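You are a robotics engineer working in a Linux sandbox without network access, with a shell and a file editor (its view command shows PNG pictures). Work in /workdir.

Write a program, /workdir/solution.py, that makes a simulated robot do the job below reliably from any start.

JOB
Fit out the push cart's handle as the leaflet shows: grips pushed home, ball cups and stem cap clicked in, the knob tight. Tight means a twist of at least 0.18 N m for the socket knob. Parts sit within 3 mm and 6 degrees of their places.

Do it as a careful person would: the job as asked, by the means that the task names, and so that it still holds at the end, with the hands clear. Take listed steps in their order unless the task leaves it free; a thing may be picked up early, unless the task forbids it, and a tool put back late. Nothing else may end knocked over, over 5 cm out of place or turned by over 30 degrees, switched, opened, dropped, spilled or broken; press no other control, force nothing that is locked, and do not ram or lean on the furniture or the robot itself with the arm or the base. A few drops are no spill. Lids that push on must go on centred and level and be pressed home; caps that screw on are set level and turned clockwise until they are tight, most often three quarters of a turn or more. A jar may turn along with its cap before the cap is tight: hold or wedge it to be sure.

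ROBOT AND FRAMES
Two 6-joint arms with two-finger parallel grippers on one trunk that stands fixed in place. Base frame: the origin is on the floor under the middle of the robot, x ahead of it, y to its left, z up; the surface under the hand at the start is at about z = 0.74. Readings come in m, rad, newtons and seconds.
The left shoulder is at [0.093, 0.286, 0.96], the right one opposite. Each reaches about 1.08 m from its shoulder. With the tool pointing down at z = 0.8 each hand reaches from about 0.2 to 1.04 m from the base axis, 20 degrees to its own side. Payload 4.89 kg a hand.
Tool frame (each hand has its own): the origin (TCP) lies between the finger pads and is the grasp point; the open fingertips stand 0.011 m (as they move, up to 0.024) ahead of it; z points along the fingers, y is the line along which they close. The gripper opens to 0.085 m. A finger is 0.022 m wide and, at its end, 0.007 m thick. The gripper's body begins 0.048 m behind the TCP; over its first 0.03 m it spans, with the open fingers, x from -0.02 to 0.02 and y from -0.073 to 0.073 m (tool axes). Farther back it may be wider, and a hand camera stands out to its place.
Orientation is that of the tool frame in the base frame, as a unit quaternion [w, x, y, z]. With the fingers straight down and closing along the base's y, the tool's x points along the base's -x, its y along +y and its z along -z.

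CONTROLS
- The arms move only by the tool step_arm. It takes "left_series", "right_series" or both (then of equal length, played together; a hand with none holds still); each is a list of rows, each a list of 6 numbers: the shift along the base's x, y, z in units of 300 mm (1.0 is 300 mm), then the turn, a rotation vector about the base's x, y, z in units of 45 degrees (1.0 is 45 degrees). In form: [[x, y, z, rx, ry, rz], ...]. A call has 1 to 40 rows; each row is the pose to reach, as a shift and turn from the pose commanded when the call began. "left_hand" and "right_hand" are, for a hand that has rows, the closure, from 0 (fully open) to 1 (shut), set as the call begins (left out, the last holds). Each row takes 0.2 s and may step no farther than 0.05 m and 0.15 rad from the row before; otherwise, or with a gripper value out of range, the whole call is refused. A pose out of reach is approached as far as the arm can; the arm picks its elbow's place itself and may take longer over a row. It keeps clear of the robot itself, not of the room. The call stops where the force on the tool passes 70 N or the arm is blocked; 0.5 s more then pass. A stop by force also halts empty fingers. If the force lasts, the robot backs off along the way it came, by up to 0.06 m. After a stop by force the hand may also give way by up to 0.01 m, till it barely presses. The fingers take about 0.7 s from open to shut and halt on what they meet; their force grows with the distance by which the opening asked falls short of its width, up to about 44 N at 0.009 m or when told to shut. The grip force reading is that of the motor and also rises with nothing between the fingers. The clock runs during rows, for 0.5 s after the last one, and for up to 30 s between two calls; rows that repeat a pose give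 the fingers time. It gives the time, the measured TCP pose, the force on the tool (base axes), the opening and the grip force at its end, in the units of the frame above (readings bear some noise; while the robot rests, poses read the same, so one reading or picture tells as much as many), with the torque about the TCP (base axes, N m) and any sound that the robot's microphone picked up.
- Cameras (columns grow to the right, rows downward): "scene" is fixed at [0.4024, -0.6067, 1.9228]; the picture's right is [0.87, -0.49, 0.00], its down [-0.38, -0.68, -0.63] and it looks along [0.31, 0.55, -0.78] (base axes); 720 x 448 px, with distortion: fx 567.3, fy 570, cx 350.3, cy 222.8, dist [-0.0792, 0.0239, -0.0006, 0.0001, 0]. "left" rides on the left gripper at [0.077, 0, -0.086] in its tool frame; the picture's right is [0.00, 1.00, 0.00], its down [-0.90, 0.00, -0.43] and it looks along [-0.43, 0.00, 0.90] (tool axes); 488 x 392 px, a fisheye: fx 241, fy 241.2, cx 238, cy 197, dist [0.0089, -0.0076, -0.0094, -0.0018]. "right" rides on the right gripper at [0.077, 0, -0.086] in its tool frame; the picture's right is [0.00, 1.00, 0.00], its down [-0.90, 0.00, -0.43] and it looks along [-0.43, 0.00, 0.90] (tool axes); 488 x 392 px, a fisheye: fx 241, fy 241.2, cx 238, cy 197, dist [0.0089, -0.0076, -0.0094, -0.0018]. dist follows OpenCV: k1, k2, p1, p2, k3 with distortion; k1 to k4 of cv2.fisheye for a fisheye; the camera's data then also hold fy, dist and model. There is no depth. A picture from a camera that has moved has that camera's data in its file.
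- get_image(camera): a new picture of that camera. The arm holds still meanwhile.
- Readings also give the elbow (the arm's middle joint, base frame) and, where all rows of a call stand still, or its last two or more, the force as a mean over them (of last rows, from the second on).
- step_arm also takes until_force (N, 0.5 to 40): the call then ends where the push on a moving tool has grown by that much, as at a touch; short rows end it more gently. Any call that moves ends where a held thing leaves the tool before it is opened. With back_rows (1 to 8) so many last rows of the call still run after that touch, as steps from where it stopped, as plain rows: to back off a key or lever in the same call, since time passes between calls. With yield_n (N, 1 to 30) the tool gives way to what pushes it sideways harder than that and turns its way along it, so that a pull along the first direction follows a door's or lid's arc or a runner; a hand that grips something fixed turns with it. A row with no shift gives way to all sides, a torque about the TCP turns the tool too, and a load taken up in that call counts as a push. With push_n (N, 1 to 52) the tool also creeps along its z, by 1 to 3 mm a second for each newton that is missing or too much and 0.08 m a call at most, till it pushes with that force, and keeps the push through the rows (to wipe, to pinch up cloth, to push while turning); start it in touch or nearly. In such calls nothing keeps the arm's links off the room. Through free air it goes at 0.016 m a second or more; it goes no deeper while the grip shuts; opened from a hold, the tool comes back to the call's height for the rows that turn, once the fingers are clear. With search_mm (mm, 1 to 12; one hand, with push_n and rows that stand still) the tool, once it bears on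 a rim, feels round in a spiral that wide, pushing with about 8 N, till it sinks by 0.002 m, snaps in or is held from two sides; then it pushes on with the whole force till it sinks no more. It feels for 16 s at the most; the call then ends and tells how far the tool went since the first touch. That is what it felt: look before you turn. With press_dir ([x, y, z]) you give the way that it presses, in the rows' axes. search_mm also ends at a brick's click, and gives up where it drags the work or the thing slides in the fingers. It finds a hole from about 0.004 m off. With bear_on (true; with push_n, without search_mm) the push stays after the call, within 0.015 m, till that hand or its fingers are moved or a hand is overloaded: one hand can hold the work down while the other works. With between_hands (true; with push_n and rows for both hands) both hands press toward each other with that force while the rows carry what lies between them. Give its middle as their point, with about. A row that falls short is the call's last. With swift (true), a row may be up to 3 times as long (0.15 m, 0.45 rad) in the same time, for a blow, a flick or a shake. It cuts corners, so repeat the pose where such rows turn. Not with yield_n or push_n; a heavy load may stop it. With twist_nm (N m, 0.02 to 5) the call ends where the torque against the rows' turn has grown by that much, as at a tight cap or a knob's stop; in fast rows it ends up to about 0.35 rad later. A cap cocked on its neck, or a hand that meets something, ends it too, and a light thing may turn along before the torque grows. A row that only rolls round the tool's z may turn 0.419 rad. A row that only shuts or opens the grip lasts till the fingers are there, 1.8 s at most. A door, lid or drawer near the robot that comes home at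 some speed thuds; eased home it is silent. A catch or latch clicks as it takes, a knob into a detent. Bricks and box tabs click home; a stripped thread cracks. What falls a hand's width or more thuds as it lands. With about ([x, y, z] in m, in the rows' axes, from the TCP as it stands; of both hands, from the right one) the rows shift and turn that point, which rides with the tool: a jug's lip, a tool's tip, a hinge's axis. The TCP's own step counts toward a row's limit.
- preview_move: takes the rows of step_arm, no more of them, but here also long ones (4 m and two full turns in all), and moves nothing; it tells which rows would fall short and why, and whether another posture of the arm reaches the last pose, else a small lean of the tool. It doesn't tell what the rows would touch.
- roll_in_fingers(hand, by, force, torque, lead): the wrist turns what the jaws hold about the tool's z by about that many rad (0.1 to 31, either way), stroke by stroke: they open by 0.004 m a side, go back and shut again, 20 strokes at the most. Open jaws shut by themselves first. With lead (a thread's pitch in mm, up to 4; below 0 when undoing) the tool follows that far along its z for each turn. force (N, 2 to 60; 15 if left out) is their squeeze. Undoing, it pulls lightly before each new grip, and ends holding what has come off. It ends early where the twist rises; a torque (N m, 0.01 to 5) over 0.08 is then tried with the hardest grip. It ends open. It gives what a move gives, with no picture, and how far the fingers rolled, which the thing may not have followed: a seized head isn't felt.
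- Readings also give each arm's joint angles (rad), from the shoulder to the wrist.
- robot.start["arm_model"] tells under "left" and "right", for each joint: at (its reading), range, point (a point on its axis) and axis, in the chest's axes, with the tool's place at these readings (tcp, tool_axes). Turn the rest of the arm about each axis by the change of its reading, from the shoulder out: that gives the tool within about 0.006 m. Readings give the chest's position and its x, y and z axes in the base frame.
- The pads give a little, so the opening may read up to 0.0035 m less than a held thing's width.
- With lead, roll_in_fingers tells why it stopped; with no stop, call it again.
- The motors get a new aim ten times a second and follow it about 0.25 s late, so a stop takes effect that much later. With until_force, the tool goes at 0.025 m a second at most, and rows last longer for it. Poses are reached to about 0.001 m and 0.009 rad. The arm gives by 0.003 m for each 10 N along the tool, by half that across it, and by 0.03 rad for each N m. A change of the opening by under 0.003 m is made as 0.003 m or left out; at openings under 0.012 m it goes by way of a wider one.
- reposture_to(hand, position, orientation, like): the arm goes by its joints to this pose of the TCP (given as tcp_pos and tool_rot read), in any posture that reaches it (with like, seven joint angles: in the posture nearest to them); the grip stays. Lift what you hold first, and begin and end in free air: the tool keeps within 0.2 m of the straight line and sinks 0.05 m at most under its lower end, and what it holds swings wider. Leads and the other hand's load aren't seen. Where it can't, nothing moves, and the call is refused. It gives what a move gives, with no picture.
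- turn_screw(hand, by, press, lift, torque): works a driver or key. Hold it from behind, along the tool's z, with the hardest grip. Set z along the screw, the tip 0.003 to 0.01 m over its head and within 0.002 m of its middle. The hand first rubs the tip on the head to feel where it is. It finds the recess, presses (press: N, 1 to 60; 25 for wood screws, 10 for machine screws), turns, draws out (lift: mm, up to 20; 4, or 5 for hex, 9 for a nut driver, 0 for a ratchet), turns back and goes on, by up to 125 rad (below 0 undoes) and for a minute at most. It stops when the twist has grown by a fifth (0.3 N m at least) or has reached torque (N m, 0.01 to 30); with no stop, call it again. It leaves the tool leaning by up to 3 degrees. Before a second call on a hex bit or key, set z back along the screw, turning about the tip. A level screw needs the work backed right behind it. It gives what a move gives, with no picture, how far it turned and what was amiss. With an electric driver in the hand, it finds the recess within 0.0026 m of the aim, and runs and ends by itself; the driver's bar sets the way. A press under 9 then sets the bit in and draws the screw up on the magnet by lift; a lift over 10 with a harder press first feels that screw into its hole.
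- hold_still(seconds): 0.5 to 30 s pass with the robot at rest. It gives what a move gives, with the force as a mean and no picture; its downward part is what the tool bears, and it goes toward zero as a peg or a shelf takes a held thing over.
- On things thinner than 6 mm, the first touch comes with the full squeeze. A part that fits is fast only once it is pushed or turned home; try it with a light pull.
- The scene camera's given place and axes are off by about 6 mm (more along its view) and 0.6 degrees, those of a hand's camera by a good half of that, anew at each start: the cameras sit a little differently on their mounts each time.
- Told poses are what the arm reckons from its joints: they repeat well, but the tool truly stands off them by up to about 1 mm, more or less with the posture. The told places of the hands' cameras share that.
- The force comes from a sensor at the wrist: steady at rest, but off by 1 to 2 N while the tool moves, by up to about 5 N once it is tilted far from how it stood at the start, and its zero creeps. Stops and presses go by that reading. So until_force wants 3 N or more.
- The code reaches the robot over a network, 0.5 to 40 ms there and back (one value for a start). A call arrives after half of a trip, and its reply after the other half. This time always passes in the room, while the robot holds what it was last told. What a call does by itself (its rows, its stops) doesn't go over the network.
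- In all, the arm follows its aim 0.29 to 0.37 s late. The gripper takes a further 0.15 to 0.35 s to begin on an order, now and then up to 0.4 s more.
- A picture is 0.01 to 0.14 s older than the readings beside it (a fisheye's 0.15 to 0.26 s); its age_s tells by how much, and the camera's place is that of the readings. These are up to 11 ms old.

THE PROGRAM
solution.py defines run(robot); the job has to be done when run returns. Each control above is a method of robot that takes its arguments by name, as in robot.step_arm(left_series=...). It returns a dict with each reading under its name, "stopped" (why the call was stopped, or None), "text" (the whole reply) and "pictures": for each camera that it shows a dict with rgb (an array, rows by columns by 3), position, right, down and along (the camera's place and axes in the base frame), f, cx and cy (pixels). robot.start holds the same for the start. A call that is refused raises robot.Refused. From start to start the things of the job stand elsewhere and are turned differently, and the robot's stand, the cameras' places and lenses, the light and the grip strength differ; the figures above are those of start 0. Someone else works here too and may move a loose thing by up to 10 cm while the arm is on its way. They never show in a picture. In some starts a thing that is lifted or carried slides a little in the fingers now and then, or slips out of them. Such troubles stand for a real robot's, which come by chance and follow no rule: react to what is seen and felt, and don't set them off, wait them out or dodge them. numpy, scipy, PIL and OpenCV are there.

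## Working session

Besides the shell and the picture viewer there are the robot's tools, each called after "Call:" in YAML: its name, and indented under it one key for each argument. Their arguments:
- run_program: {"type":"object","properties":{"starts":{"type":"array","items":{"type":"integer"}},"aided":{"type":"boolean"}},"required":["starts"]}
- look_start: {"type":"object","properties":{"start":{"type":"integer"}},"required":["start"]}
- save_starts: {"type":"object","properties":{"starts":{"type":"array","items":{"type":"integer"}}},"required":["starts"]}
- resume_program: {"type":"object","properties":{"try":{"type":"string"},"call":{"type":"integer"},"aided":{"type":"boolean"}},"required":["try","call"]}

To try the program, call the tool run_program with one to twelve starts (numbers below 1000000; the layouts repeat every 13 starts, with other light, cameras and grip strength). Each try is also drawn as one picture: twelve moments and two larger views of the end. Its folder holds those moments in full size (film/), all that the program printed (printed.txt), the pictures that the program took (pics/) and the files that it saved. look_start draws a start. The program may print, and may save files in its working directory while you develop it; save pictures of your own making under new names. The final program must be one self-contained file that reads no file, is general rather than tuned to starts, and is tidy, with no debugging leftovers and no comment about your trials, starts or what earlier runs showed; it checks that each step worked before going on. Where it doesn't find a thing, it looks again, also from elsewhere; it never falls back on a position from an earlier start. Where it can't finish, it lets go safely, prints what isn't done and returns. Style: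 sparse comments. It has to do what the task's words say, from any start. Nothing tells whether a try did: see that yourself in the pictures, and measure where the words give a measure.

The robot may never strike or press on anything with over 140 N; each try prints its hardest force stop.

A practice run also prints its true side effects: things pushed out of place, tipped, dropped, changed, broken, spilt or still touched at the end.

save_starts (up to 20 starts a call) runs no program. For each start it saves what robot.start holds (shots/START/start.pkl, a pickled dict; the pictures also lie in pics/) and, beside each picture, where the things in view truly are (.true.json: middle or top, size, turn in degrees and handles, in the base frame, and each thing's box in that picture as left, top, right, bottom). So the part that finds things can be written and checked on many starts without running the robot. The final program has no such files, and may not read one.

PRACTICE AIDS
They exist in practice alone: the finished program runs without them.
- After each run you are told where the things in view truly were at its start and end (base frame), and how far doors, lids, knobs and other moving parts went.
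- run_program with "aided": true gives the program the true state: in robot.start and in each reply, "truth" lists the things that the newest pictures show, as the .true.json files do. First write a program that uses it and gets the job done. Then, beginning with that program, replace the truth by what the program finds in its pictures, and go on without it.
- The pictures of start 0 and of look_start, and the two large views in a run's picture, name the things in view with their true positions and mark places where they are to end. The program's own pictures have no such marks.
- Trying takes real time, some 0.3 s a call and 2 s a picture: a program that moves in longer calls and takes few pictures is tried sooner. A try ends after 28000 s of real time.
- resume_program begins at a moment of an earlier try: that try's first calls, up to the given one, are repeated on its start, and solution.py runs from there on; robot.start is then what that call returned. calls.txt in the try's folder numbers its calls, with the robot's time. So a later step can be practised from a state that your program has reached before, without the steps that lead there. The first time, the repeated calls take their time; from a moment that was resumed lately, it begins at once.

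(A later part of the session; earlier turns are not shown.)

```bash
cd /workdir && cat p1_geometry.py p2_models.py
```

```text
"""Fits out the push cart's handle console, step by step as its leaflet shows."""
import itertools
from contextlib import suppress
from dataclasses import dataclass, field
from functools import cached_property, lru_cache, partial

import cv2
import numpy as np
from scipy.ndimage import gaussian_filter, gaussian_filter1d, map_coordinates, maximum_filter, minimum_filter
from scipy.optimize import least_squares
from scipy.spatial import ConvexHull
from scipy.spatial.transform import Rotation

MM = 0.001
DEG = np.pi / 180
UP = np.array([0.0, 0.0, 1.0])
inv = np.linalg.inv
norm = np.linalg.norm


# ---------------------------------------------------------------- geometry

def turn(vector):
    return Rotation.from_rotvec(vector).as_matrix()


def frame(at=(0, 0, 0), axes=None, yaw=0.0):
    pose = np.eye(4)
    pose[:3, :3] = turn(yaw * UP) if axes is None else axes
    pose[:3, 3] = at
    return pose


def carry(pose, points):
    return np.asarray(points) @ pose[:3, :3].T + pose[:3, 3]


def shifted(pose, shift):
    return frame(pose[:3, 3] + shift, pose[:3, :3])


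def nudged(pose, step):
    """The pose shifted by step[:3] and turned about its own origin by step[3:]."""
    return frame(pose[:3, 3] + step[:3], turn(step[3:]) @ pose[:3, :3])


def pivoted(pose, vector, point):
    """The pose turned about one of its own points."""
    axes = turn(vector) @ pose[:3, :3]
    return frame(carry(pose, point) - axes @ point, axes)


def between(start, end):
    """The step that nudges start into end."""
    return np.r_[end[:3, 3] - start[:3, 3], Rotation.from_matrix(end[:3, :3] @ start[:3, :3].T).as_rotvec()]


def swing(source, target):
    """The least turn, as a vector, that takes one direction into another."""
    axis = np.cross(source, target)
    return unit(axis) * np.arctan2(norm(axis), source @ target)


def yaw_of(pose):
    return np.arctan2(pose[1, 0], pose[0, 0])


def tilt_of(pose):
    """How many degrees a pose's z leans from the vertical."""
    return np.arccos(np.clip(pose[2, 2], -1, 1)) / DEG


def wrap(angle, period=2 * np.pi):
    return (angle + period / 2) % period - period / 2


def unit(vector):
    return vector / (norm(vector, axis=-1, keepdims=True) + 1e-12)


def heading(angle):
    return np.array([np.cos(angle), np.sin(angle), 0.0])


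def circle(radius, z, x=0, y=0, count=40):
    angle = np.arange(count) * 2 * np.pi / count
    return np.c_[x + radius * np.cos(angle), y + radius * np.sin(angle), np.full(count, z)]


def oblong(x0, x1, y0, y1, z, corner=0):
    if not corner:
        return np.array([[x1, y1, z], [x0, y1, z], [x0, y0, z], [x1, y0, z]], float)
    centres = oblong(x0 + corner, x1 - corner, y0 + corner, y1 - corner, z)
    return np.array([centre + corner * heading((k + j / 4) * np.pi / 2)
                     for k, centre in enumerate(centres) for j in range(5)])


def lathe(*profile, x=0, y=0):
    return np.vstack([circle(radius, z, x, y) for radius, z in profile])


def rod(radius, z0, z1, bevel=0.0, x=0, y=0):
    if not bevel:
        return lathe((radius, z0), (radius, z1), x=x, y=y)
    return lathe((radius - bevel, z0), (radius, z0 + bevel), (radius, z1 - bevel),
                 (radius - bevel, z1), x=x, y=y)


def slab(x0, x1, y0, y1, z0, z1, corner=0, bevel=0.0):
    layers = [(bevel, z0), (0, z0 + bevel), (0, z1 - bevel), (bevel, z1)] if bevel else [(0, z0), (0, z1)]
    return np.vstack([oblong(x0 + d, x1 - d, y0 + d, y1 - d, z, max(corner - d, 0.1) if corner else 0)
                      for d, z in layers])


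def sphere(radius, count=900):
    z = (np.arange(count) + 0.5) / count * 2 - 1
    angle = np.arange(count) * np.pi * (3 - np.sqrt(5))
    return radius * np.c_[np.sqrt(1 - z * z) * np.cos(angle), np.sqrt(1 - z * z) * np.sin(angle), z]


class Shape:
    """Convex pieces and flat closed rims (anticlockwise, seen from outside), given in mm.
    So many of the pieces as are tinted, counted from the first, bear the colour."""

    def __init__(self, pieces, rims=(), colour=None, tinted=1):
        loops = [np.asarray(points, float) * MM for points in list(pieces) + list(rims)]
        ends = np.cumsum([len(points) for points in loops])
        spans = [np.arange(end - len(points), end) for end, points in zip(ends, loops)]
        self.points = np.vstack(loops)
        self.pieces, self.rims = spans[:len(pieces)], spans[len(pieces):]
        self.colour, self.tinted = colour, tinted
        self.planes = [self._faces(points) for points in loops[:len(pieces)]]
        self.boxes = [(points.min(0), points.max(0)) for points in loops[:len(pieces)]]
        self.middle = (self.points.min(0) + self.points.max(0)) / 2
        self.radius = norm(self.points - self.middle, axis=1).max()

    @staticmethod
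    def _faces(points):
        normals = ConvexHull(points).equations[:, :3]
        normals = normals[np.unique(np.round(normals * 3), axis=0, return_index=True)[1]]
        normals = np.vstack([normals, np.eye(3), -np.eye(3)])
        return np.c_[normals, -(points @ normals.T).max(0)]

    def distances(self, pose, points, limit=0.03):
        """About how far each point is from the shape, at most limit; below 0 inside."""
        local = (points - pose[:3, 3]) @ pose[:3, :3]
        found = np.full(len(points), limit)
        close = np.flatnonzero(norm(local - self.middle, axis=1) < self.radius + limit)
        for planes, (low, high) in zip(self.planes, self.boxes):
            near = close[((local[close] > low - limit) & (local[close] < high + limit)).all(1)]
            found[near] = np.minimum(found[near], (local[near] @ planes[:, :3].T + planes[:, 3]).max(1))
        return found

    @lru_cache(maxsize=64)
    def skin(self, spacing, pieces=None):
        """Points spread over the surface, or over that of the first so many pieces."""
        found = []
        for piece in self.pieces[:pieces]:
            for a, b, c in self.points[piece][ConvexHull(self.points[piece]).simplices]:
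                count = int(max(norm(a - b), norm(b - c), norm(c - a)) / spacing * 1.5) + 1
                u, v = np.tril_indices(count + 1)
                found.append(a + np.outer(u, b - a) / count + np.outer(v, c - b) / count)
        found = np.vstack(found)
        outermost = found[np.argsort(-norm(found - self.middle, axis=1))]
        return outermost[np.unique(np.round(outermost / spacing), axis=0, return_index=True)[1]]

    @cached_property
    def core(self):
        """Points well inside the tinted pieces."""
        mix, found = np.linspace(0, 1, 120)[:, None], []
        for piece in self.pieces[:self.tinted]:
            first, second = self.points[np.random.default_rng(0).choice(piece, size=(2, 120))]
            found.append(0.8 * (mix * first + (1 - mix) * second) + 0.2 * self.points[piece].mean(0))
        return np.vstack(found)

    def struck(self, pose, eye, rays, skip=None):
        """How many times its own length each ray goes from the eye till it meets a piece other than skip."""
        start, rays = (eye - pose[:3, 3]) @ pose[:3, :3], rays @ pose[:3, :3]
        found = np.full(len(rays), np.inf)
        near = np.flatnonzero(norm(np.cross(unit(rays), self.middle - start), axis=1) < self.radius)
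        for index, planes in enumerate(self.planes if len(near) else ()):
            slope = rays[near] @ planes[:, :3].T + 1e-12
            cut = -(planes[:, :3] @ start + planes[:, 3]) / slope
            enter, leave = np.where(slope < 0, cut, 0).max(1), np.where(slope > 0, cut, np.inf).min(1)
            met = (enter < leave) & (True if skip is None else skip[near] != index)
            found[near[met]] = np.minimum(found[near[met]], enter[met])
        return found

    def pierced(self, pose, eye, points, reach=1.0, skip=None):
        """Which sight lines from the eye, up to reach times as far as the points, pass through the shape."""
        return self.struck(pose, eye, points - eye, skip) < reach


# ---------------------------------------------------------------- the gripper

def finger_joints(opening):
    """In mm, in the tool's y and z: the pad's face and tip, and the joints of one finger's links."""
    face = opening / MM / 2
    knuckle = np.array([face + 7.5, -77.5 + np.sqrt(57.5 ** 2 - (face - 5.7) ** 2)])
    swing = np.arcsin(37 / 57.5) - np.arcsin((face - 5.7) / 57.5)
    crank = np.array([30.6, -83.5]) + 31.8 * np.array([np.cos(swing - 0.13), np.sin(swing - 0.13)])
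    return face, knuckle[1] + 44.5, knuckle, knuckle + [18, -6.5], crank


def finger_shape(opening):
    face, tip, knuckle, heel, crank = finger_joints(opening)

    def link(half_width, *joints):
        return np.array([[x, y + 6.5 * np.cos(a), z + 6.5 * np.sin(a)] for x in (-half_width, half_width)
                         for y, z in joints for a in np.arange(8) * np.pi / 4])

    side = [slab(-11, 11, face, face + 7.5, tip - 37.5, tip),
            slab(-7.5, 7.5, face + 7, face + 14, tip - 42, tip - 10),
            link(13.5, knuckle, heel), link(19.5, (13.2, -77.5), knuckle), link(13.5, heel, crank),
            link(13.5, crank, (30.6, -83.5))]
    return Shape(side + [points * [1, -1, 1] for points in side] + [slab(-37, 37, -37, 37, -150, -65, 25)])


@lru_cache(maxsize=None)
def hand_points(opening_mm):
    """The surface of the gripper, its camera and the wrist."""
    fingers = finger_shape(opening_mm * MM)
    fine, coarse = fingers.skin(3.5 * MM), fingers.skin(7 * MM)
    bulk = Shape([slab(30, 100, -24, 24, -135, -72), rod(45, -300, -140)]).skin(12 * MM)
    return np.vstack([fine[fine[:, 2] > -20 * MM], coarse[coarse[:, 2] <= -20 * MM], bulk])


# ---------------------------------------------------------------- the console
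# Its frame: the middle cup hole on its top face; x away from the bar, y along the bar.

BENCH = 0.74
DECK = BENCH + 50 * MM
BAR_X, BAR_Z, BAR_END, COLLAR = -56, 3.6, 158.2, 56


def along_bar(points):
    return points[:, [0, 2, 1]] + [BAR_X, 0, BAR_Z]


CONSOLE = Shape(
    [slab(-26, 86, -110, 110, -26, 0, 11.5), slab(20.2, 72, -206.2, -90, -26, 0, 11.5),
     slab(28.2, 63.8, 100, 130.3, -26, 0, 3), slab(-74, -26, -23, 23, -14.4, 20.2, 3, 1.5),
     along_bar(rod(11, -BAR_END, BAR_END, 1.5)), along_bar(rod(15.7, COLLAR - 4, COLLAR)),
     along_bar(rod(15.7, -COLLAR, 4 - COLLAR))],
    [circle(12.7, 0, 0, y) for y in (-60, 0, 60)] + [circle(2.75, 0, 60, y) for y in (-12, -40, -68)]
    + [circle(6.7, 0, -4, -96), circle(4, 0, 60, -96), oblong(35.6, 78.2, 9.7, 100.4, 0),
       oblong(35.5, 56.6, 115.7, 126.8, 0)], "grey")


# ---------------------------------------------------------------- the parts

def star(radius, z):
    angle = np.arange(60) * np.pi / 30
    spoke = radius + 1.7 * np.sin(5 * angle)
    return np.c_[spoke * np.cos(angle), spoke * np.sin(angle), np.full(60, z)]


def sleeve(squash=1.0):
    size = np.array([1, squash, 1])
    return Shape([rod(16.7, -50, 50, 1.7)[:, [2, 0, 1]] * size],
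                 [circle(11.5, 50)[:, [2, 0, 1]] * size, circle(11.5, -50)[::-1, [2, 0, 1]] * size], "dark")


GRIP = sleeve()
CAP = Shape([rod(13.7, 0, 14.1, 0.8)], [circle(12.9, 14.4), circle(13.7, 0)[::-1], circle(5, 0)[::-1]], "red")
CUP = Shape([rod(20, 9.8, 22.4, 1), rod(12, 0, 11, 0.8)], [circle(15, 22.4), circle(11.5, 0)[::-1]], "green")
BALL = Shape([sphere(21.4)], [], "white")
LID = Shape([slab(-49, 49, -25, 25, 6.3, 10, 3), slab(-45, 45, -21, 21, 0, 7), slab(-20, 20, -5, 5, 9, 24, 1)],
            [oblong(-49, 49, -25, 25, 10, 3), oblong(-19.8, 19.8, -4.7, 4.7, 23.8)], "blue")
TEE = Shape([lathe((0.8, 0), (2.1, 6), (2.1, 45)), lathe((2.1, 44), (5.4, 53), (5.4, 54))], [], "orange", 2)
PENCIL = Shape([rod(3.2, 0, 74), lathe((3.2, 73.5), (0.5, 88))], [], "yellow")
BRUSH = Shape([rod(5.8, 0, 52), rod(5.8, 51, 69), rod(8.7, 68, 77), rod(8.1, 76, 96)], [], "blue")
HOLDER = Shape([rod(38, 0, 55.8, 0.6), slab(36, 53, -9.8, 9.8, 48, 55.8), slab(43, 53, -9.8, 9.8, 26, 50)],
               [circle(35.3, 55.8)], "dark")
HOOK = Shape([slab(37, 53, -9.7, 9.7, 53, 56)], [], "grey")
SOCKET = Shape([np.vstack([rod(14.1, 0, 12, 0.6), rod(20.9, 0, 12, 0.6, 54)]), rod(20.9, 0, 35, 0.3, 54)],
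               [circle(15.35, 35, 54), circle(4.3, 12), circle(3.4, 12, 22)], "red")
KNOB = Shape([np.vstack([star(15.1, 11), star(15.1, 20.1), star(12.9, 22.4)]), rod(10.1, 0, 12)],
             [star(15.3, 20.3), circle(9.8, 0)[::-1]], "dark")
TUBE = Shape([rod(14.85, 0, 100, 1), rod(17.7, 96, 110.6, 1.3)], [circle(12.9, 110.7)], "dark")
BOARD = Shape([slab(-78, 92, -97, 97, -50, -40), slab(-22, 82, -60, 60, -41, -25)], [], "grey")
BENCHTOP = Shape([slab(0, 580, 0, 1100, -50, 0)])
SUNK = Shape([rod(30, 0, 19)])
SPECK = Shape([sphere(10, 60)])
STUDS = Shape([rod(4.5, 20, 30, x=-54), rod(3.5, 0, 21, x=46, y=-130), rod(3, 0, 10, x=46, y=-152)], [], "grey")


def at(x, y, z, yaw=0):
    return frame(np.array([x, y, z]) * MM, yaw=yaw * DEG)


@dataclass(eq=False)
class Kind:
    """A sort of part. Lengths are in mm, angles in degrees; heights count from the part's origin."""
    name: str
    shape: Shape
    seats: list
    entry: float             # its way from the mouth of its seat to home
    width: float             # what the jaws close on
    hold: tuple              # the middle of that
    tip: float               # the lowest that the fingertips may come
    period: float = 0        # the turn after which it looks the same; 0 if it is round
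    keyed: bool = False      # whether it has to be turned one way in its seat
    rest: float = 0          # its height over the bench as it is laid out
    pitches: tuple = (0, 15, 30)
    across: tuple = (0,)     # the ways that the hand may head
    around: tuple = (0,)     # turns of the whole grasp about the part's axis
    along: tuple = (0,)      # shifts of the whole grasp along the part's x


STEEP = (0, 15, 25, 35, 45)
GRIPS = Kind("foam grip", GRIP, [at(BAR_X, side * (COLLAR + 50), BAR_Z, -90 * side) for side in (1, -1)],
             BAR_END - COLLAR, 33, (-20, 0, 0), -12, 180, True, rest=16.5, pitches=(0, 15, -15), across=(0, 180),
             along=(0, -14, 18))
CAPS = Kind("stem cap", CAP, [at(-54, 0, 20.2)], 9.6, 28, (0, 0, 9), 2.5)
CUPS = Kind("ball cup", CUP, [at(0, y, -10) for y in (-60, 0, 60)], 10, 39.5, (0, 0, 18), 12)
BALLS = Kind("golf ball", BALL, [at(0, y, 27.3) for y in (0, -60, 60)], 6, 42.7, (0, 0, 0), -11, rest=30, pitches=STEEP)
LIDS = Kind("lid", LID, [at(57, 55, -6.5, 90)], 6.5, 10, (0, 0, 19), 12, 180, True, across=(0, 180))
TEES = Kind("golf tee", TEE, [at(60, y, -22) for y in (-12, -40, -68)], 22, 10.8, (0, 0, 53), 38, rest=5, pitches=STEEP)
PENCILS = Kind("pencil", PENCIL, [at(60, -96, -22)], 22, 7, (0, 0, 64), 48, rest=5, pitches=STEEP)
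BRUSHES = Kind("brush", BRUSH, [at(-4, -96, -22)], 22, 17.6, (0, 0, 72), 58, rest=5, pitches=STEEP)
HOLDERS = Kind("drink holder", HOLDER, [at(46, 169.2, -48, -90)], 22, 4.4, (0, -36, 46), 34, 360, True,
               pitches=(0, 15), across=(0, 180), around=(0, 180, 40, 140, -45, -135, -90))
SOCKETS = Kind("umbrella socket", SOCKET, [at(46, -130, 0, -90)], 21, 42, (54, 0, 26), 14, 360, True,
               pitches=(0, 15), across=tuple(range(0, 360, 30)))
KNOBS = Kind("knob", KNOB, [at(46, -130, 13)], 8, 31.6, (0, 1.2, 17), 9, 72, across=(0, 180))
TUBES = Kind("umbrella tube", TUBE, [at(46, -184, 12)], 24, 35.6, (0, 0, 103), 88)
STEPS = [GRIPS, CAPS, CUPS, BALLS, LIDS, TEES, PENCILS, BRUSHES, HOLDERS, SOCKETS, KNOBS, TUBES]
PEGS = (TEES, PENCILS, BRUSHES)
RACKED = PEGS + (BALLS,)
SQUAT = (CAPS, CUPS, SOCKETS, KNOBS)
```

```bash
cd /workdir && cat p3_vision.py
```

```text
# ---------------------------------------------------------------- vision

_TILT = np.arcsin(0.4301)
MOUNT = frame([0.0767, 0, -0.0862], np.array([[0, -np.cos(_TILT), -np.sin(_TILT)], [1, 0, 0],
                                              [0, -np.sin(_TILT), np.cos(_TILT)]]))
WOOD_TINT = np.array([0.17, -0.28])


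def ramp(value, low, high):
    return np.clip((value - low) / (high - low), 0, 1)


def contour(world, piece, eye):
    """Those of a convex piece's points that form its outline as seen from the eye."""
    rays = world[piece] - eye
    ahead = unit(rays.mean(0))
    side = unit(np.cross(ahead, [0.6, 0.7, 0.1]))
    flat = rays @ np.c_[side, np.cross(ahead, side)] / np.maximum(rays @ ahead, 1e-3)[:, None]
    return piece[cv2.convexHull(flat.astype(np.float32), returnPoints=False)[:, 0]]


class Eye:
    """What is learnt about a hand's camera: how it sits on its mount, and its colour cast."""

    def __init__(self):
        self.seat = np.zeros(6)
        self.cast = None


class View:
    def __init__(self, picture, eye, opening):
        self.eye, self.opening = eye, opening
        self.rgb = np.asarray(picture["rgb"], np.float32)
        self.focal = np.array([picture["f"], picture.get("fy", picture["f"])])
        self.centre = np.array([picture["cx"], picture["cy"]])
        self.lens = np.asarray(picture["dist"], float)
        axes = np.array([picture["right"], picture["down"], picture["along"]], float).T
        self.told = frame(picture["position"], Rotation.from_matrix(axes).as_matrix())
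        self.tool = self.told @ inv(MOUNT)
        level = np.log(cv2.GaussianBlur(self.rgb, (0, 0), 0.7) + 6)
        self.light = level[..., 1]
        self.tint = level[..., [0, 2]] - level[..., 1:2]
        self.fingers = finger_shape(opening)
        self._maps, self._open = {}, None

    def camera(self, seat=None):
        return self.told @ nudged(np.eye(4), self.eye.seat if seat is None else seat)

    def project(self, points, camera=None):
        camera = self.camera() if camera is None else camera
        local = (np.asarray(points) - camera[:3, 3]) @ camera[:3, :3]
        off = np.hypot(local[..., 0], local[..., 1]) + 1e-12
        angle = np.arctan2(off, local[..., 2])
        square = np.minimum(angle, 1.25) ** 2
        k = self.lens
        bent = angle * (1 + square * (k[0] + square * (k[1] + square * (k[2] + square * k[3]))))
        return local[..., :2] * (bent / off)[..., None] * self.focal + self.centre

    def pixels(self):
        return np.dstack(np.meshgrid(*map(np.arange, self.light.shape[::-1])))

    def rays(self, pixels):
        """The directions in which pixels look, leaving out the slight distortion."""
        off = (pixels - self.centre) / self.focal
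        angle = norm(off, axis=1, keepdims=True)
        return np.c_[unit(off) * np.sin(angle), np.cos(angle)] @ self.camera()[:3, :3].T

    def sample(self, image, pixels, order=1):
        return map_coordinates(image, [pixels[..., 1], pixels[..., 0]], order=order, mode="nearest")

    def framed(self, pixels, margin=5):
        height, width = self.light.shape
        return ((pixels > margin) & (pixels < np.array([width, height]) - 1 - margin)).all(-1) \
            & (norm((pixels - self.centre) / self.focal, axis=-1) < 1.02)

    def cover(self, things, margin):
        """True where the picture shows one of the things, each a shape with its pose."""
        mask = np.zeros(self.light.shape, np.uint8)
        eye = self.camera()[:3, 3]
        for shape, pose in things:
            world = carry(pose, shape.points)
            for piece in shape.pieces:
                loop = world[contour(world, piece, eye)]
                edges = loop[:, None] + np.arange(6)[:, None] / 6 * (np.roll(loop, -1, 0) - loop)[:, None]
                cv2.fillPoly(mask, [(self.project(edges.reshape(-1, 3)) * 16).round().astype(np.int32)], 1, shift=4)
        return cv2.dilate(mask, np.ones((2 * margin + 1, 2 * margin + 1))) > 0

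    def open_sight(self):
        """1 where the picture shows the room, 0 where it shows the gripper or nothing."""
        if self._open is None:
            self._open = (self.framed(self.pixels(), 1) & ~self.cover([(self.fingers, self.tool)], 3)).astype(np.float32)
        return self._open

    def visible(self, points, blockers):
        pixels = self.project(points)
        seen = self.framed(pixels) & (self.sample(self.open_sight(), pixels, 0) > 0)
        for shape, pose in blockers:
            seen &= ~shape.pierced(pose, self.camera()[:3, 3], points)
        return seen

    def filling(self, shape, pose, blockers=()):
        """The share of a thing that should be in sight, and how much of that has its colour."""
        points = carry(pose, shape.core)
        seen = self.visible(points, blockers)
        like = self.sample(self.likeness(shape.colour), self.project(points))
        return seen.mean(), like[seen].sum() / max(seen.sum(), 1)

    def learn_cast(self):
        seen = (self.open_sight() > 0) & (self.light > np.percentile(self.light, 50))
        tint = self.tint[seen]
        tint = tint[(tint[:, 0] - tint[:, 1] > 0.28) & (tint[:, 0] > 0)]
        self.eye.cast = np.median(tint, 0) - WOOD_TINT

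    def likeness(self, colour):
        """How much each pixel has a part's colour, from 0 to 1."""
        if colour not in self._maps:
            red, blue = np.moveaxis(self.tint - self.eye.cast, -1, 0)
            neutral = ramp(red - blue, 0.33, 0.15) * ramp(red - blue, -0.4, -0.25) * ramp(abs(red + blue), 0.5, 0.3)
            wood = ramp(abs(red - blue - 0.45), 0.22, 0.15) * ramp(abs(red + blue + 0.11), 0.25, 0.15) \
                * ramp(self.light, 2.8, 3.3)
            brighter = self.light - np.median(self.light[wood > 0.5]) if (wood > 0.5).any() else 0
            if colour == "wood":
                found = wood
            elif colour == "grey":
                found = neutral
            elif colour == "dark":
                found = np.maximum(neutral * ramp(brighter, 0.6, 0.35),
                                   ramp(brighter, -0.9, -1.5) * ramp(np.hypot(red, blue), 0.6, 0.4))
            elif colour == "white":
                found = ramp(red - blue, 0.40, 0.25) * ramp(abs(red + blue), 0.5, 0.3) * ramp(brighter, -0.1, 0.3)
            elif colour == "red":
                found = ramp(red, 0.22, 0.45) * ramp(red + 1.3 * blue, -0.05, 0.15)
            elif colour == "green":
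                found = ramp(-red, 0.0, 0.22) * ramp(-blue, 0.03, 0.2)
            elif colour == "blue":
                found = ramp(blue - red, 0.1, 0.38)
            elif colour == "orange":
                found = ramp(red - blue, 0.8, 1.1) * ramp(red + 0.35 * blue, 0.0, 0.12) * ramp(red + 1.1 * blue, 0.0, -0.15)
            else:
                found = ramp(-blue, 0.45, 0.8) * ramp(red + 0.3 * blue, 0.2, 0.08) * ramp(red, -0.1, 0.05)
            self._maps[colour] = found.astype(np.float32)
        return self._maps[colour]

    def bench_map(self, image, z, cell, low, high):
        """The image as seen from straight above, laid on the level plane z; rows run along x."""
        x, y = np.meshgrid(np.arange(low[0], high[0], cell), np.arange(low[1], high[1], cell), indexing="ij")
        pixels = self.project(np.dstack([x, y, np.full_like(x, z)])).astype(np.float32)
        return cv2.remap(image, pixels[..., 0], pixels[..., 1], cv2.INTER_LINEAR)


class Outline:
    """Points on the edges that a posed shape should show in a view, and the edge strength across each."""

    STEP = 0.25

    def __init__(self, view, shape, pose, blockers=(), spacing=2.5):
        self.view, self.shape = view, shape
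        eye = view.camera()[:3, 3]
        world = carry(pose, shape.points)
        loops = [(contour(world, piece, eye), k) for k, piece in enumerate(shape.pieces)]
        for rim in shape.rims:
            spokes = world[rim] - world[rim].mean(0)
            facing = unit(np.cross(spokes, np.roll(spokes, -1, 0)).sum(0))
            if facing @ unit(eye - world[rim].mean(0)) > 0.15:
                loops.append((rim, -1))
        pixels = view.project(world)
        columns = [self._walk(loop, pixels, spacing, owner) for loop, owner in loops]
        first, second, share, sense, owner = np.hstack([np.zeros((5, 0))] + columns)
        self.first, self.second, self.share = first.astype(int), second.astype(int), share[:, None]
        self.total = len(share)
        points = self.points(world)
        self.pixels = view.project(points)
        along = unit(view.project(points + 1e-3 * (world[self.second] - world[self.first])) - self.pixels)
        self.normals = sense[:, None] * np.c_[along[:, 1], -along[:, 0]]
        self.outer = owner >= 0
        short = 1 - 2 * MM / norm(points - eye, axis=1)
        keep = ~shape.pierced(pose, eye, points, np.where(self.outer, np.inf, short), owner)
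        self.total = keep.sum()
        keep &= view.framed(self.pixels)
        for other, place in list(blockers) + [(view.fingers, view.tool)]:
            keep &= ~other.pierced(place, eye, points, short)
        for name in ("first", "second", "share", "pixels", "normals", "outer"):
            setattr(self, name, getattr(self, name)[keep])

    @staticmethod
    def _walk(loop, pixels, spacing, owner):
        after = np.roll(loop, -1)
        a, b = pixels[loop], pixels[after]
        marks = np.r_[0, np.cumsum(norm(b - a, axis=1) + 1e-9)]
        count = int(np.clip(marks[-1] / spacing, 8, 200))
        place = np.interp((np.arange(count) + 0.5) / count * marks[-1], marks, np.arange(len(marks)))
        edge = place.astype(int)
        sense = np.sign((a[:, 0] * b[:, 1] - a[:, 1] * b[:, 0]).sum())
        return np.array([loop[edge], after[edge], place - edge, np.full(count, sense), np.full(count, owner)])

    def points(self, world):
        return world[self.first] * (1 - self.share) + world[self.second] * self.share

    def offsets(self, world, camera=None):
        return ((self.view.project(self.points(world), camera) - self.pixels) * self.normals).sum(1)

    def scan(self, reach):
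        self.span = np.arange(-reach - 3, reach + 3.01, self.STEP)
        line = self.pixels[:, None] + self.span[None, :, None] * self.normals[:, None]
        side = 0.7 * self.normals[:, None, ::-1] * [1, -1]
        profile = np.dstack([sum(self.view.sample(self.view.rgb[..., c], line + k * side) for k in (-1, 0, 1)) / 3
                             for c in range(3)])
        self.slope = norm(gaussian_filter1d(profile, 2.6, axis=1, order=1), axis=2) / self.STEP
        contrast = self.slope / (gaussian_filter1d(profile.mean(2), 6, axis=1) + 25)
        self.strength = contrast / (contrast + 0.12)
        self.merit = self.strength - 0.7 * gaussian_filter1d(self.strength, 8, axis=1)
        if self.shape.colour:
            like = self.view.sample(self.view.likeness(self.shape.colour), line)
            fall = -gaussian_filter1d(like, 5, axis=1, order=1) / self.STEP
            self.merit = self.merit + self.outer[:, None] * np.clip(fall, -0.1, 0.3)
        return self

    def merit_at(self, offsets):
        column = np.clip(np.round((offsets - self.span[0]) / self.STEP).astype(int), 0, len(self.span) - 1)
        return self.merit[np.arange(len(self.pixels)), column].sum(-1)

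    def snap(self, around, window):
        """The nearest clear edge to each point: its offset, and a weight that is 0 where there is none."""
        slope, rows = self.slope, np.arange(len(self.pixels))
        peak = np.zeros(slope.shape, bool)
        peak[:, 1:-1] = (slope[:, 1:-1] >= slope[:, :-2]) & (slope[:, 1:-1] > slope[:, 2:])
        away = (self.span - around[:, None]) / window
        worth = peak * self.strength * np.exp(-away ** 2) * (abs(away) < 1) * (self.strength > 0.2)
        best = np.clip(worth.argmax(1), 1, slope.shape[1] - 2)
        left, top, right = slope[rows, best - 1], slope[rows, best], slope[rows, best + 1]
        fine = np.clip((left - right) / (2 * (left - 2 * top + right) - 1e-9), -1, 1)
        return self.span[best] + fine * self.STEP, (worth[rows, best] > 0) * self.strength[rows, best]


def fit_pose(views, shape, pose, freedom, sweep=(), blockers=(), held=False, slack=0.0):
    """Fits a pose to the views' edges. freedom lists steps (shift, turn) of one standard deviation each;
    sweep gives, for the first few, how many of them to search to either side. A held thing's pose and
    steps are in the tool's frame. slack is how many pixels the views may be off from one another.
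    Returns the pose and the share of the visible outline that was found."""
    freedom = np.array(freedom, float)
    amount, drift = np.zeros(len(freedom)), np.zeros(2 * len(views))

    def placed(view, x):
        moved = nudged(pose, x @ freedom)
        return view.tool @ moved if held else moved

    def offsets(lines, x):
        return [line.offsets(carry(placed(line.view, x), shape.points)) for line in lines]

    support = 0.0
    for width, window in ((np.array(sweep, float), 2.0), (np.array(sweep, float) / 5, 1.5), (np.zeros(0), 1.2)):
        lines = [Outline(view, shape, placed(view, amount), blockers) for view in views]
        lines = [line for line in lines if len(line.pixels) > 5]
        if sum(len(line.pixels) for line in lines) < 0.2 * sum(line.total for line in lines) or not lines:
            return pose, 0.0
        rates = [np.array(column).T * 10 for column in
                 zip(*[offsets(lines, amount + 0.1 * step) for step in np.eye(len(freedom))])]
        extent = np.array([max(np.percentile(abs(rate[:, k]), 90) for rate in rates) for k in range(len(width))]) * width
        for line in lines:
            line.scan(min(np.ceil(norm(extent)), 40) + 2)
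        jump = np.zeros(len(freedom))
        if len(width):
            most = int(12000 ** (1 / len(width)) / 2)
            grid = np.array(list(itertools.product(*[np.linspace(-w, w, 2 * int(np.clip(e / 0.7, 1, most)) + 1)
                                                     for w, e in zip(width, extent)])))
            merit = sum(line.merit_at(grid @ rate[:, :len(width)].T) for line, rate in zip(lines, rates))
            jump[:len(width)] = grid[merit.argmax()]
        drifts = [slack * np.kron([view is line.view for view in views], line.normals) for line in lines]
        marks = [line.snap(rate @ jump + off @ drift, window) for line, rate, off in zip(lines, rates, drifts)]
        target, weight = (np.concatenate(column) for column in zip(*marks))
        # The last unknown: blur makes a whole outline look a little too wide or too narrow.
        rate = np.c_[np.vstack(rates), np.vstack(drifts), 0.3 * np.concatenate([line.outer for line in lines])]
        jump = np.r_[jump, drift, 0]
        loose = np.r_[1 / np.maximum(np.array(sweep, float), 1), np.ones(len(jump) - len(sweep))]
        for _ in range(6):
            trust = weight / (1 + ((rate @ jump - target) / 0.6) ** 2)
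            jump = np.linalg.solve(rate.T @ (trust[:, None] * rate) + np.diag(loose ** 2),
                                   rate.T @ (trust * target) - loose ** 2 * np.r_[amount, 0 * drift, 0])
        amount, drift = amount + jump[:len(amount)], jump[len(amount):-1]
        support = np.mean((weight > 0) & (abs(rate @ jump - target) < 0.8))
    return nudged(pose, amount @ freedom), support


def steps(pivot=(0, 0, 0), **sizes):
    """Steps for fit_pose by axis name: x, y, z in mm; rx, ry, rz in degrees about a pivot off the origin."""
    names = ["x", "y", "z", "rx", "ry", "rz"]
    rows = [np.eye(6)[names.index(name)] * size * (DEG if name[0] == "r" else MM) for name, size in sizes.items()]
    return [np.r_[row[:3] + np.cross(pivot, row[3:]), row[3:]] for row in rows]
```

```bash
cd /workdir && cat p4_finding.py
```

```text
# ---------------------------------------------------------------- finding things

AREA_LOW, AREA_HIGH = np.array([0.5, -0.5]), np.array([1.2, 0.75])


def evidence(views, colour, levels, cell, low, high, known=()):
    """For each level, a plan of the share of the views that show that colour there."""
    free = [view.open_sight() * ~view.cover(known, 2) for view in views]
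    layers = [np.dstack([sight, sight * view.likeness(colour)]) for view, sight in zip(views, free)]
    sums = [sum(view.bench_map(layer, z, cell, low, high) for view, layer in zip(views, layers)) for z in levels]
    return [total[..., 1] / np.maximum(total[..., 0], 1) for total in sums]


def spot(views, shape, rest, period, known=(), low=AREA_LOW, high=AREA_HIGH, cell=2 * MM, most=6):
    """Rough poses of a thing, turned about the vertical from its pose at rest, the likeliest first."""
    heights = carry(rest, shape.points[shape.pieces[0]])[:, 2]
    levels = heights.min() + np.array([0.5, 0.9]) * np.ptp(heights)
    half = int(norm(carry(rest, shape.points)[:, :2], axis=1).max() / cell) + 7
    plans = evidence(views, shape.colour, levels, cell, low - half * cell, high + half * cell, known)
    grid = np.indices((2 * half + 1, 2 * half + 1)).reshape(2, -1).T * cell - half * cell
    cuts = [shape.distances(rest, np.c_[grid, np.full(len(grid), z)]).reshape(2 * half + 1, -1) for z in levels]
    masks = [(ramp(cut, cell / 2, -cell / 2), ramp(abs(cut - 7 * MM), 5 * MM, 3 * MM)) for cut in cuts]
    kernels = [(inside / inside.sum() - around / around.sum()).astype(np.float32) for inside, around in masks]
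    yaws = np.arange(0, period, min(3.0 / half, 12 * DEG)) if period else [0.0]
    spins = [cv2.getRotationMatrix2D((half, half), yaw / DEG, 1) for yaw in yaws]
    best, which = np.full(plans[0].shape, -1.0), np.zeros(plans[0].shape)
    for yaw, spin in zip(yaws, spins):
        score = sum(cv2.filter2D(plan, -1, cv2.warpAffine(kernel, spin, kernel.shape), borderType=cv2.BORDER_CONSTANT)
                    for plan, kernel in zip(plans, kernels)) / 2
        which[score > best], best = yaw, np.maximum(best, score)
    best, which = best[half:-half, half:-half], which[half:-half, half:-half]
    peaks = np.argwhere((best == maximum_filter(best, 11)) & (best > 0.2))
    peaks = sorted(peaks, key=lambda peak: -best[tuple(peak)])[:most]
    return [(frame([*(low + peak * cell), 0], yaw=which[tuple(peak)]) @ rest, best[tuple(peak)]) for peak in peaks]


def turned_to_hook(views, pose, blockers, angles):
    """The drink holder's pose, turned to where the views show its hook; and how clearly they do."""
    def merit(view, turned):
        line = Outline(view, HOOK, turned, blockers)
        free = norm((line.points(carry(turned, HOOK.points)) - turned[:3, 3])[:, :2], axis=1) > 40 * MM
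        return line.scan(1).merit[free][:, abs(line.span) < 1.1].max(1).sum() / line.total if free.any() else 0.0

    poses = [pose @ frame(yaw=angle * DEG) for angle in angles]
    merits = [np.mean([merit(view, turned) for view in views]) for turned in poses]
    return poses[np.argmax(merits)], max(merits)


def refine(views, kind, pose, blockers, sweep=8):
    """Fits a loose part's pose to the nearest views that show it; also returns how well it fits, from 0 to 1."""
    views = sorted((view for view in views if view.filling(kind.shape, pose, blockers)[0] > 0.4),
                   key=lambda view: norm(view.camera()[:3, 3] - pose[:3, 3]))[:3]
    if kind in PEGS and pose[2, 2] > 0.9:
        blockers = [*blockers, (SUNK, frame([*pose[:2, 3], BENCH]))]
    if not views:
        return pose, 0.0
    standing = pose[2, 2] > 0.95
    turns = {"rz": 1.0} if kind.period or not standing else {}
    leans = {"rx": 2.0, "ry": 2.0} if kind is TEES and standing else {}
    freedom = steps(pose[:3, :3] @ kind.shape.middle, x=1, y=1, **turns, z=0.15, **leans)
    reach = (sweep, sweep) + ((36 if kind is KNOBS else sweep),) * len(turns)
    pose, support = fit_pose(views, kind.shape, pose, freedom, reach, blockers)
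    if kind is HOLDERS and standing:
        turned, merit = turned_to_hook(views, pose, blockers, range(0, 360, 4))
        if merit > 0.2:
            pose, support = fit_pose(views, kind.shape, turned, freedom, (1, 1, 3), blockers)
    coloured = np.median([view.filling(kind.shape, pose, blockers)[1] for view in views])
    return pose, support * max(coloured, ramp(support, 0.55, 0.95))


def find(views, kind, known, low, high, count=1):
    """The poses of up to count parts of a kind that stand between two corners and are none of the known things."""
    rough = spot(views, kind.shape, frame((BENCH + kind.rest * MM) * UP), kind.period * DEG, known, low, high,
                 most=count + 5)
    fitted = [(*refine(views, kind, pose, known), score) for pose, score in rough]
    found = []
    for pose, quality, score in sorted(fitted, key=lambda entry: -entry[1] - entry[2]):
        if quality > 0.3 and quality + score > 0.8 and all(norm(pose[:3, 3] - other[:3, 3]) > 0.02 for other in found):
            found.append(pose)
    return found[:count]


class Traces:
    """Where a view shows a colour in front of the bench or a known thing, as far as these have another colour."""

    def __init__(self, view, colour, known, bench):
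        self.view, self.eye = view, view.camera()[:3, 3]
        coarse = view.pixels()[::2, ::2]
        rays, things = view.rays(coarse.reshape(-1, 2)), known + [bench]
        depths = np.array([shape.struck(pose, self.eye, rays) for shape, pose in things])
        alike = np.array([shape.colour in (colour, "mixed") or (colour, shape.colour) == ("dark", "grey") for shape, _ in things])
        depth = np.where(alike[depths.argmin(0)] | np.isinf(depths.min(0)), 0, depths.min(0)).reshape(coarse.shape[:2])
        self.depth = np.kron(minimum_filter(depth, 3), np.ones((2, 2)))[:len(view.light), :view.light.shape[1]] * view.open_sight()
        self.image = gaussian_filter(view.likeness(colour) * (self.depth > 0), 1)

    def at(self, points, pixels):
        """The colour's strength at points, and whether the view can tell."""
        told = norm(points - self.eye, axis=-1) < self.view.sample(self.depth, pixels, 0) + 2 * MM
        return self.view.sample(self.image, pixels) * told, told


def gaps(points, known):
    """How far each point is from the bench or a known thing."""
    return np.min([points[:, 2] - BENCH] + [shape.distances(pose, points, 0.04) for shape, pose in known], 0)


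def leads(views, kind, known, bench, low, high):
    """Places between two corners where a part may stand or lie, the likeliest first."""
    grid = np.stack(np.meshgrid(*map(np.arange, [*low, BENCH], [*high, DECK + 0.06], [3 * MM] * 3), indexing="ij"), -1)
    shown, told = np.sum([Traces(view, kind.shape.colour, known, bench).at(grid, view.project(grid)) for view in views], 0)
    solid = (shown / (told + 0.5)) ** 3
    gap = gaps(grid[solid > 0.01], known)
    solid[solid > 0.01] *= (gap > 0) & (gap < max(kind.width, 12) * MM)
    filled = gaussian_filter(solid, max(kind.width / 15, 1), mode="constant")
    peaks = (filled == maximum_filter(filled, 15)) & (filled > 0.015)
    rough = spot(views, kind.shape, frame((BENCH + kind.rest * MM) * UP), kind.period * DEG, known, low, high)
    standing = sorted((refine(views, kind, pose, known) for pose, _ in rough), key=lambda fit: -fit[1])
    return [carry(pose, kind.shape.middle) for pose, quality in standing[:2] if quality > 0.35] \
        + list(grid[peaks][np.argsort(-filled[peaks])][:4])


def tumbled(views, kind, known, bench, place):
    """Rough poses, in any attitude, in which a part near a place covers just the pixels of its colour."""
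    shape, random = kind.shape, np.random.default_rng(0)
    pieces = 1 if kind in (BRUSHES, PENCILS) else None
    inner = random.permutation(shape.skin(2 * MM, pieces))[:70]
    corners = shape.points[np.concatenate(shape.pieces[:pieces])]
    points = np.vstack([inner, corners[::len(corners) // 80 + 1]]) - inner.mean(0)
    traces = [Traces(view, shape.colour, known, bench) for view in views]
    compass = circle(1, 0, count=14)[:, :2]

    def match(trace, world):
        pixels = trace.view.project(world)
        ends = np.take_along_axis(pixels, (pixels @ compass.T).argmax(-2)[..., None], -2)
        shown, told = trace.at(world[..., :len(inner), :], pixels[..., :len(inner), :])
        around = sum(trace.view.sample(trace.image, ends + out * compass).mean(-1) for out in (2, 5))
        return (shown + 0.35 * ~told).mean(-1) - 0.3 * around

    leans = [(0, 0), (180, 0)] + ([(90, roll) for roll in range(0, 360, 90)] if kind.keyed else [(45, 0), (90, 0), (135, 0)])
    axes = Rotation.from_euler("ZYZ", [(yaw, *lean) for yaw in range(0, 360, 30) for lean in leans], degrees=True).as_matrix()
    count, places = len(axes), np.tile(place, (len(axes), 1))
    for step, spread in enumerate(np.geomspace(1.2, 0.04, 28)):
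        jolts = random.normal(size=(count, 16, 6)) * np.repeat([8 * MM, 22 * DEG * (step > 2)], 3) * spread
        jolts[:, 0] = 0
        axes = turn(jolts[..., 3:].reshape(-1, 3)).reshape(count, -1, 3, 3) @ axes[:, None]
        places = places[:, None] + jolts[..., :3]
        world = places[:, :, None] + points @ axes.swapaxes(2, 3)
        scores = np.mean([match(trace, world) for trace in traces], 0) - 30 * np.maximum(BENCH - world[..., 2].min(-1), 0)
        axes, places, scores = (column[np.arange(count), scores.argmax(1)] for column in (axes, places, scores))
    found, axis = [], 0 if kind is GRIPS else 2
    for k in np.argsort(-scores):
        if all(axes[k][:, axis] @ other[:3, axis] < 0.94 or kind.keyed and axes[k][:, 0] @ other[:3, 0] < 0.9 for other in found):
            found.append(frame(places[k] - axes[k] @ inner.mean(0), axes[k]))
            log("  rough", places[k], round(tilt_of(found[-1])), round(scores[k], 2)) if len(found) < 7 else 0
    return found[:1 if kind is BALLS else 6]


def lead_shown(views, pose, known):
    """How clearly a dark dot shows at a pencil's tip; a middling value where that is hidden."""
    tip, marks = carry(pose, np.outer(np.arange(80, 92), UP) * MM), []
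    for view in views:
        if view.visible(tip, known).all():
            spots = view.project(tip)[:, None] + circle(1, 0, count=6)[:, :2]
            around = np.percentile(view.sample(view.light, spots[:, :, None] + circle(4.5, 0)[:, :2]), 15, axis=-1)
            marks.append((around - view.sample(view.light, spots)).max())
    return np.mean(marks) if marks else 0.12


def at_rest(views, kind, pose, known):
    """A fitted pose, lowered onto what bears the part; its symmetries are settled by the way it stands."""
    excess = tilt_of(pose) - {TEES: 86, PENCILS: 90, BRUSHES: 89}.get(kind, np.inf)
    if abs(excess) < 6:
        pose = pivoted(pose, excess * DEG * unit(np.cross(pose[:3, 2], UP)), kind.shape.middle)
    skin = carry(pose, kind.shape.skin(2 * MM))
    pose = shifted(pose, -min(max(gaps(skin, known).min(), 0), skin[:, 2].min() - BENCH) * UP)
    if kind is BALLS:
        return frame(pose[:3, 3])
    if kind is GRIPS:
        side = unit(np.cross(UP, pose[:3, 0]))
        return frame(pose[:3, 3], np.c_[pose[:3, 0], side, np.cross(pose[:3, 0], side)])
    if kind is PENCILS:
        log("  lead", [round(lead_shown(views, way, known), 2) for way in (pose, pose @ frame(74 * MM * UP, DOWN))])
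        return max(pose, pose @ frame(74 * MM * UP, DOWN), key=lambda way: lead_shown(views, way, known))
    return pose


def fit_anyhow(views, kind, known, bench, place, guesses=()):
    """The pose of a part that stands or lies near a place, or None; and the share of its outline that was found."""
    shape, best = kind.shape, (25, None, 0)
    rough = spot(views, shape, frame((BENCH + kind.rest * MM) * UP), kind.period * DEG, known, place[:2] - 0.04, place[:2] + 0.04)
    standing = [refine(views, kind, pose, known)[0] for pose, _ in rough[:2]]
    for index, pose in enumerate(standing * 2 + list(guesses) + tumbled(views, kind, known, bench, place)):
        free = dict(z=1, rx=3, ry=3, rz=3) if index >= len(standing) else {}
        blockers = known + [(SUNK, frame([*pose[:2, 3], BENCH]))] * bool(kind in PEGS and tilt_of(pose) < 25)
        for sweep in ((3,) * min(2 + len(free), 5), (1.5, 1.5), (1.5, 1.5)):
            pose, support = fit_pose(views, shape, pose, steps(pose[:3, :3] @ shape.middle, x=1, y=1, **free), sweep, blockers, slack=1.0)
        coloured = max(view.filling(shape, pose, blockers)[1] for view in views)
        length = sum(len(Outline(view, shape, pose, blockers).pixels) for view in views)
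        merit = (support - 0.4) * length * min(coloured + 0.3, 1) * (1 if free else 1.1)
        gap = gaps(carry(pose, shape.skin(2 * MM)), known).min()
        log("  anyhow", carry(pose, shape.middle), round(tilt_of(pose)), round(support, 2), round(coloured, 2), length, round(merit), round(gap * 1e3))
        shadow = shape.colour == "dark" and gap < -5 * MM and tilt_of(pose) > 30 and kind is not GRIPS
        if support > 0.55 and coloured > 0.3 and gap < 5 * MM and not shadow and merit > best[0]:
            best = (merit, pose, support)
    return None if best[1] is None else at_rest(views, kind, best[1], known), best[2]


def refit_held(view, kind, held, blockers):
    """A part's pose in the tool, which is kept close to held unless it has clearly slid; and how well it fits."""
    shape = sleeve(view.opening / (kind.width * MM)) if kind is GRIPS else kind.shape
    hold, rest = np.array(kind.hold) * MM, {"rx": 0.2, **({"rz": 0.3} if kind.period else {})}

    def fitted(doubt, lean, sweep, **sizes):
        start = pivoted(held, [0, lean * DEG, 0], hold)
        return (*fit_pose([view], shape, start, steps(start[:3, :3] @ hold, **sizes, **rest), sweep, blockers, held=True), doubt)

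    fits = [fitted(0, 0, (3,), y=0.5, x=0.25, z=0.12, ry=0.1)]
    if fits[0][1] < 0.78:
        fits.append(fitted(0.15 if kind is GRIPS else 0.12, 0, (15, 2), z=1, y=0.5, x=0.2, ry=0.1))
        fits += [fitted(0.17 + abs(lean) / 150, lean, (11, 11), x=1, z=1, ry=1.5, y=0.5) for lean in range(-10, 11, 5)]
    best, support, _ = max(fits, key=lambda fit: fit[1] - fit[2])
    if kind is HOLDERS:
        turned, merit = turned_to_hook([view], view.tool @ best, blockers, range(-15, 16))
        best = inv(view.tool) @ turned if merit > 0.2 else best
    return best, support


def foot_shown(view, kind, pose):
    """Where the colour of a peg that hangs over the grey console ends, at the distance of its foot."""
    foot, pixels, rows = view.project(pose[:3, 3]), view.project(carry(pose, kind.shape.points)), np.arange(-40, 40, 0.5)
    if pixels[:, 1].max() < foot[1] + 45:
        return pose[:3, 3]
    end = pixels[:, 1].min() + {TEES: 3.6, PENCILS: 2.5, BRUSHES: 0.5}[kind]
    strip = np.dstack(np.meshgrid(foot[0] + np.arange(-5, 6), end + rows))
    strip = np.dstack([view.sample(layer, strip) for layer in (*np.moveaxis(view.tint - view.eye.cast, -1, 0), view.light)])
    *own, light = np.median(strip[np.arange(len(rows)), norm(strip[..., :2], axis=2).argmax(1)][rows > 8], 0)
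    shown = np.clip(strip[..., :2] @ own / np.dot(own, own), 0, 1) * ramp(strip[..., 2] - light, -0.9, -0.5)
    rays = view.rays(foot + [[0, 0], [0, rows[np.argmin(np.cumsum(shown.max(1) - 0.5))]]])
    return pose[:3, 3] + (rays[1] - rays[0]) * norm(pose[:3, 3] - view.camera()[:3, 3])


def refit_peg(view, kind, held, blockers, felt=False):
    """The same for a peg over its hole. One view leaves the depth of its foot open,
    so a peg that has slid counts as unseen until its height has been felt."""
    sizes = dict(rx=0.8, y=0.4, x=0.25, z=0.12, ry=0.5) if kind is TEES else dict(rx=0.2, y=0.4, x=0.25, z=0.12, ry=0.1)

    def fitted(start):
        return fit_pose([view], kind.shape, start, steps(start[:3, :3] @ kind.hold * MM, **sizes), (4, 3), blockers, held=True)

    held, support = fitted(held)
    pose = view.tool @ held
    foot = foot_shown(view, kind, pose)
    if norm(foot - pose[:3, 3]) < (0.5 if felt else 2.1) * MM and support > 0.65:
        return held, support
    if not felt:
        return held, 0.0
    sight = foot - view.camera()[:3, 3]
    fits = []
    for height, lean in itertools.product((0, -2, 2), range(-14, 15, 2)):
        shift = foot + sight * (pose[2, 3] + height * MM - foot[2]) / sight[2] - pose[:3, 3]
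        doubt = abs(height) / 10 + abs(lean) / (90 if kind is TEES else 40)
        fits.append((*fitted(nudged(held, np.r_[shift @ view.tool[:3, :3], 0, lean * DEG, 0])), doubt))
    return max(fits, key=lambda fit: fit[1] - fit[2])[:2]


def rack_under(poses, margin, height):
    """The wooden block that a row of parts stands in."""
    first, last = max(itertools.combinations(poses, 2), key=lambda pair: norm(pair[0][:3, 3] - pair[1][:3, 3]))
    x, y = (last - first)[:2, 3] / MM
    return (Shape([slab(-margin, np.hypot(x, y) + margin, -margin, margin, 0, height)]),
            frame([*first[:2, 3], BENCH], yaw=np.arctan2(y, x)))


def spot_bench_corner(views):
    """Where the bench's near edge and its right end meet."""
    cell = 4 * MM
    wood = evidence(views, "wood", [BENCH], cell, AREA_LOW, AREA_HIGH)[0]
    rows, columns = wood.shape
    shares = (wood[:, columns // 6:-columns // 6].mean(1), wood[rows // 6:rows // 2].mean(0))
    return AREA_LOW + cell * np.array([np.argmax(share > 0.55) for share in shares])


def spot_leaflet(views, known):
    """What to keep out of: the leaflet, which leans back and has a blank margin at its foot."""
    cell, low = 4 * MM, np.array([0.9, AREA_LOW[1]])
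    paper = (evidence(views, "white", [BENCH], cell, low, AREA_HIGH, known)[0] > 0.7).astype(np.uint8)
    patches = cv2.findContours(paper, cv2.RETR_EXTERNAL, cv2.CHAIN_APPROX_SIMPLE)[0]
    feet = [(cv2.convexHull(patch)[:, 0, ::-1] * cell + low) / MM for patch in patches if cv2.contourArea(patch) > 150]
    feet = [np.c_[foot, np.zeros(len(foot))] for foot in feet]
    return [(Shape([np.vstack([foot + [z / 2, 0, z] for z in heights] + [foot + [300, 0, 0]])], [], colour), frame(BENCH * UP))
            for foot in feet for heights, colour in (((0, 14), "white"), ((14, 300), "mixed"))]


def seat_camera(views, poses, console):
    """Adjusts the camera's seat, and returns the console's pose, so that views that were fitted singly agree."""
    eye = views[0].eye
    spread = np.r_[4 * MM, 4 * MM, 6 * MM, [0.4 * DEG] * 3, 0.05, 0.05, 0.7 * MM, 0.001, 0.001, 0.2]
    level = frame([*console[:2, 3], DECK], yaw=yaw_of(console))
    state = np.r_[eye.seat, np.zeros(6)] / spread
    for window in (1.5, 2.0, 1.5, 1.2, 1.2):
        lines = [Outline(view, CONSOLE, pose, spacing=2).scan(2) for view, pose in zip(views, poses)]
        marks = [line.snap(np.zeros(len(line.pixels)), window) for line in lines]

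        def misfit(x):
            world = carry(nudged(level, (x * spread)[6:]), CONSOLE.points)
            return np.concatenate([(line.offsets(world, line.view.camera((x * spread)[:6])) - target)
                                   * np.sqrt(weight) * np.where(line.outer, 0.4, 1.0)
                                   for line, (target, weight) in zip(lines, marks)] + [x])

        state = least_squares(misfit, state, loss="soft_l1", f_scale=0.4, max_nfev=15).x
        eye.seat = (state * spread)[:6]
        poses = [nudged(level, (state * spread)[6:])] * len(views)
    return poses[0]


def calibrate(views, console):
    """Finds a camera's seat from its views of the console; returns the console's pose, or None if they don't agree."""
    def single(view, depth):
        freedom = steps(x=1, y=1, rz=0.3, z=3, rx=0.4, ry=0.4)
        pose, _ = fit_pose([view], CONSOLE, shifted(console, depth * view.camera()[:3, 2]), freedom, (20, 20, 12))
        return fit_pose([view], CONSOLE, pose, freedom, (3, 3, 2, 1.5))

    for depths in ((0,), (0, 8, -8, 16, -16), (0, 5, -5)):
        fits = [max((single(view, depth * MM) for depth in depths), key=lambda fit: fit[1]) for view in views]
        good = [(view, pose) for view, (pose, support) in zip(views, fits) if support > 0.6]
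        if len(good) > 1:
            console = seat_camera(*zip(*good), console)
            supports = [fit_pose([view], CONSOLE, console, steps(x=0.1, y=0.1))[1] for view in views]
            log("  calibrate", np.round([f[1] for f in fits], 2), np.round(supports, 2))
            if len(good) > 2 and sorted(supports)[1] > 0.72:
                return console
    return None
```

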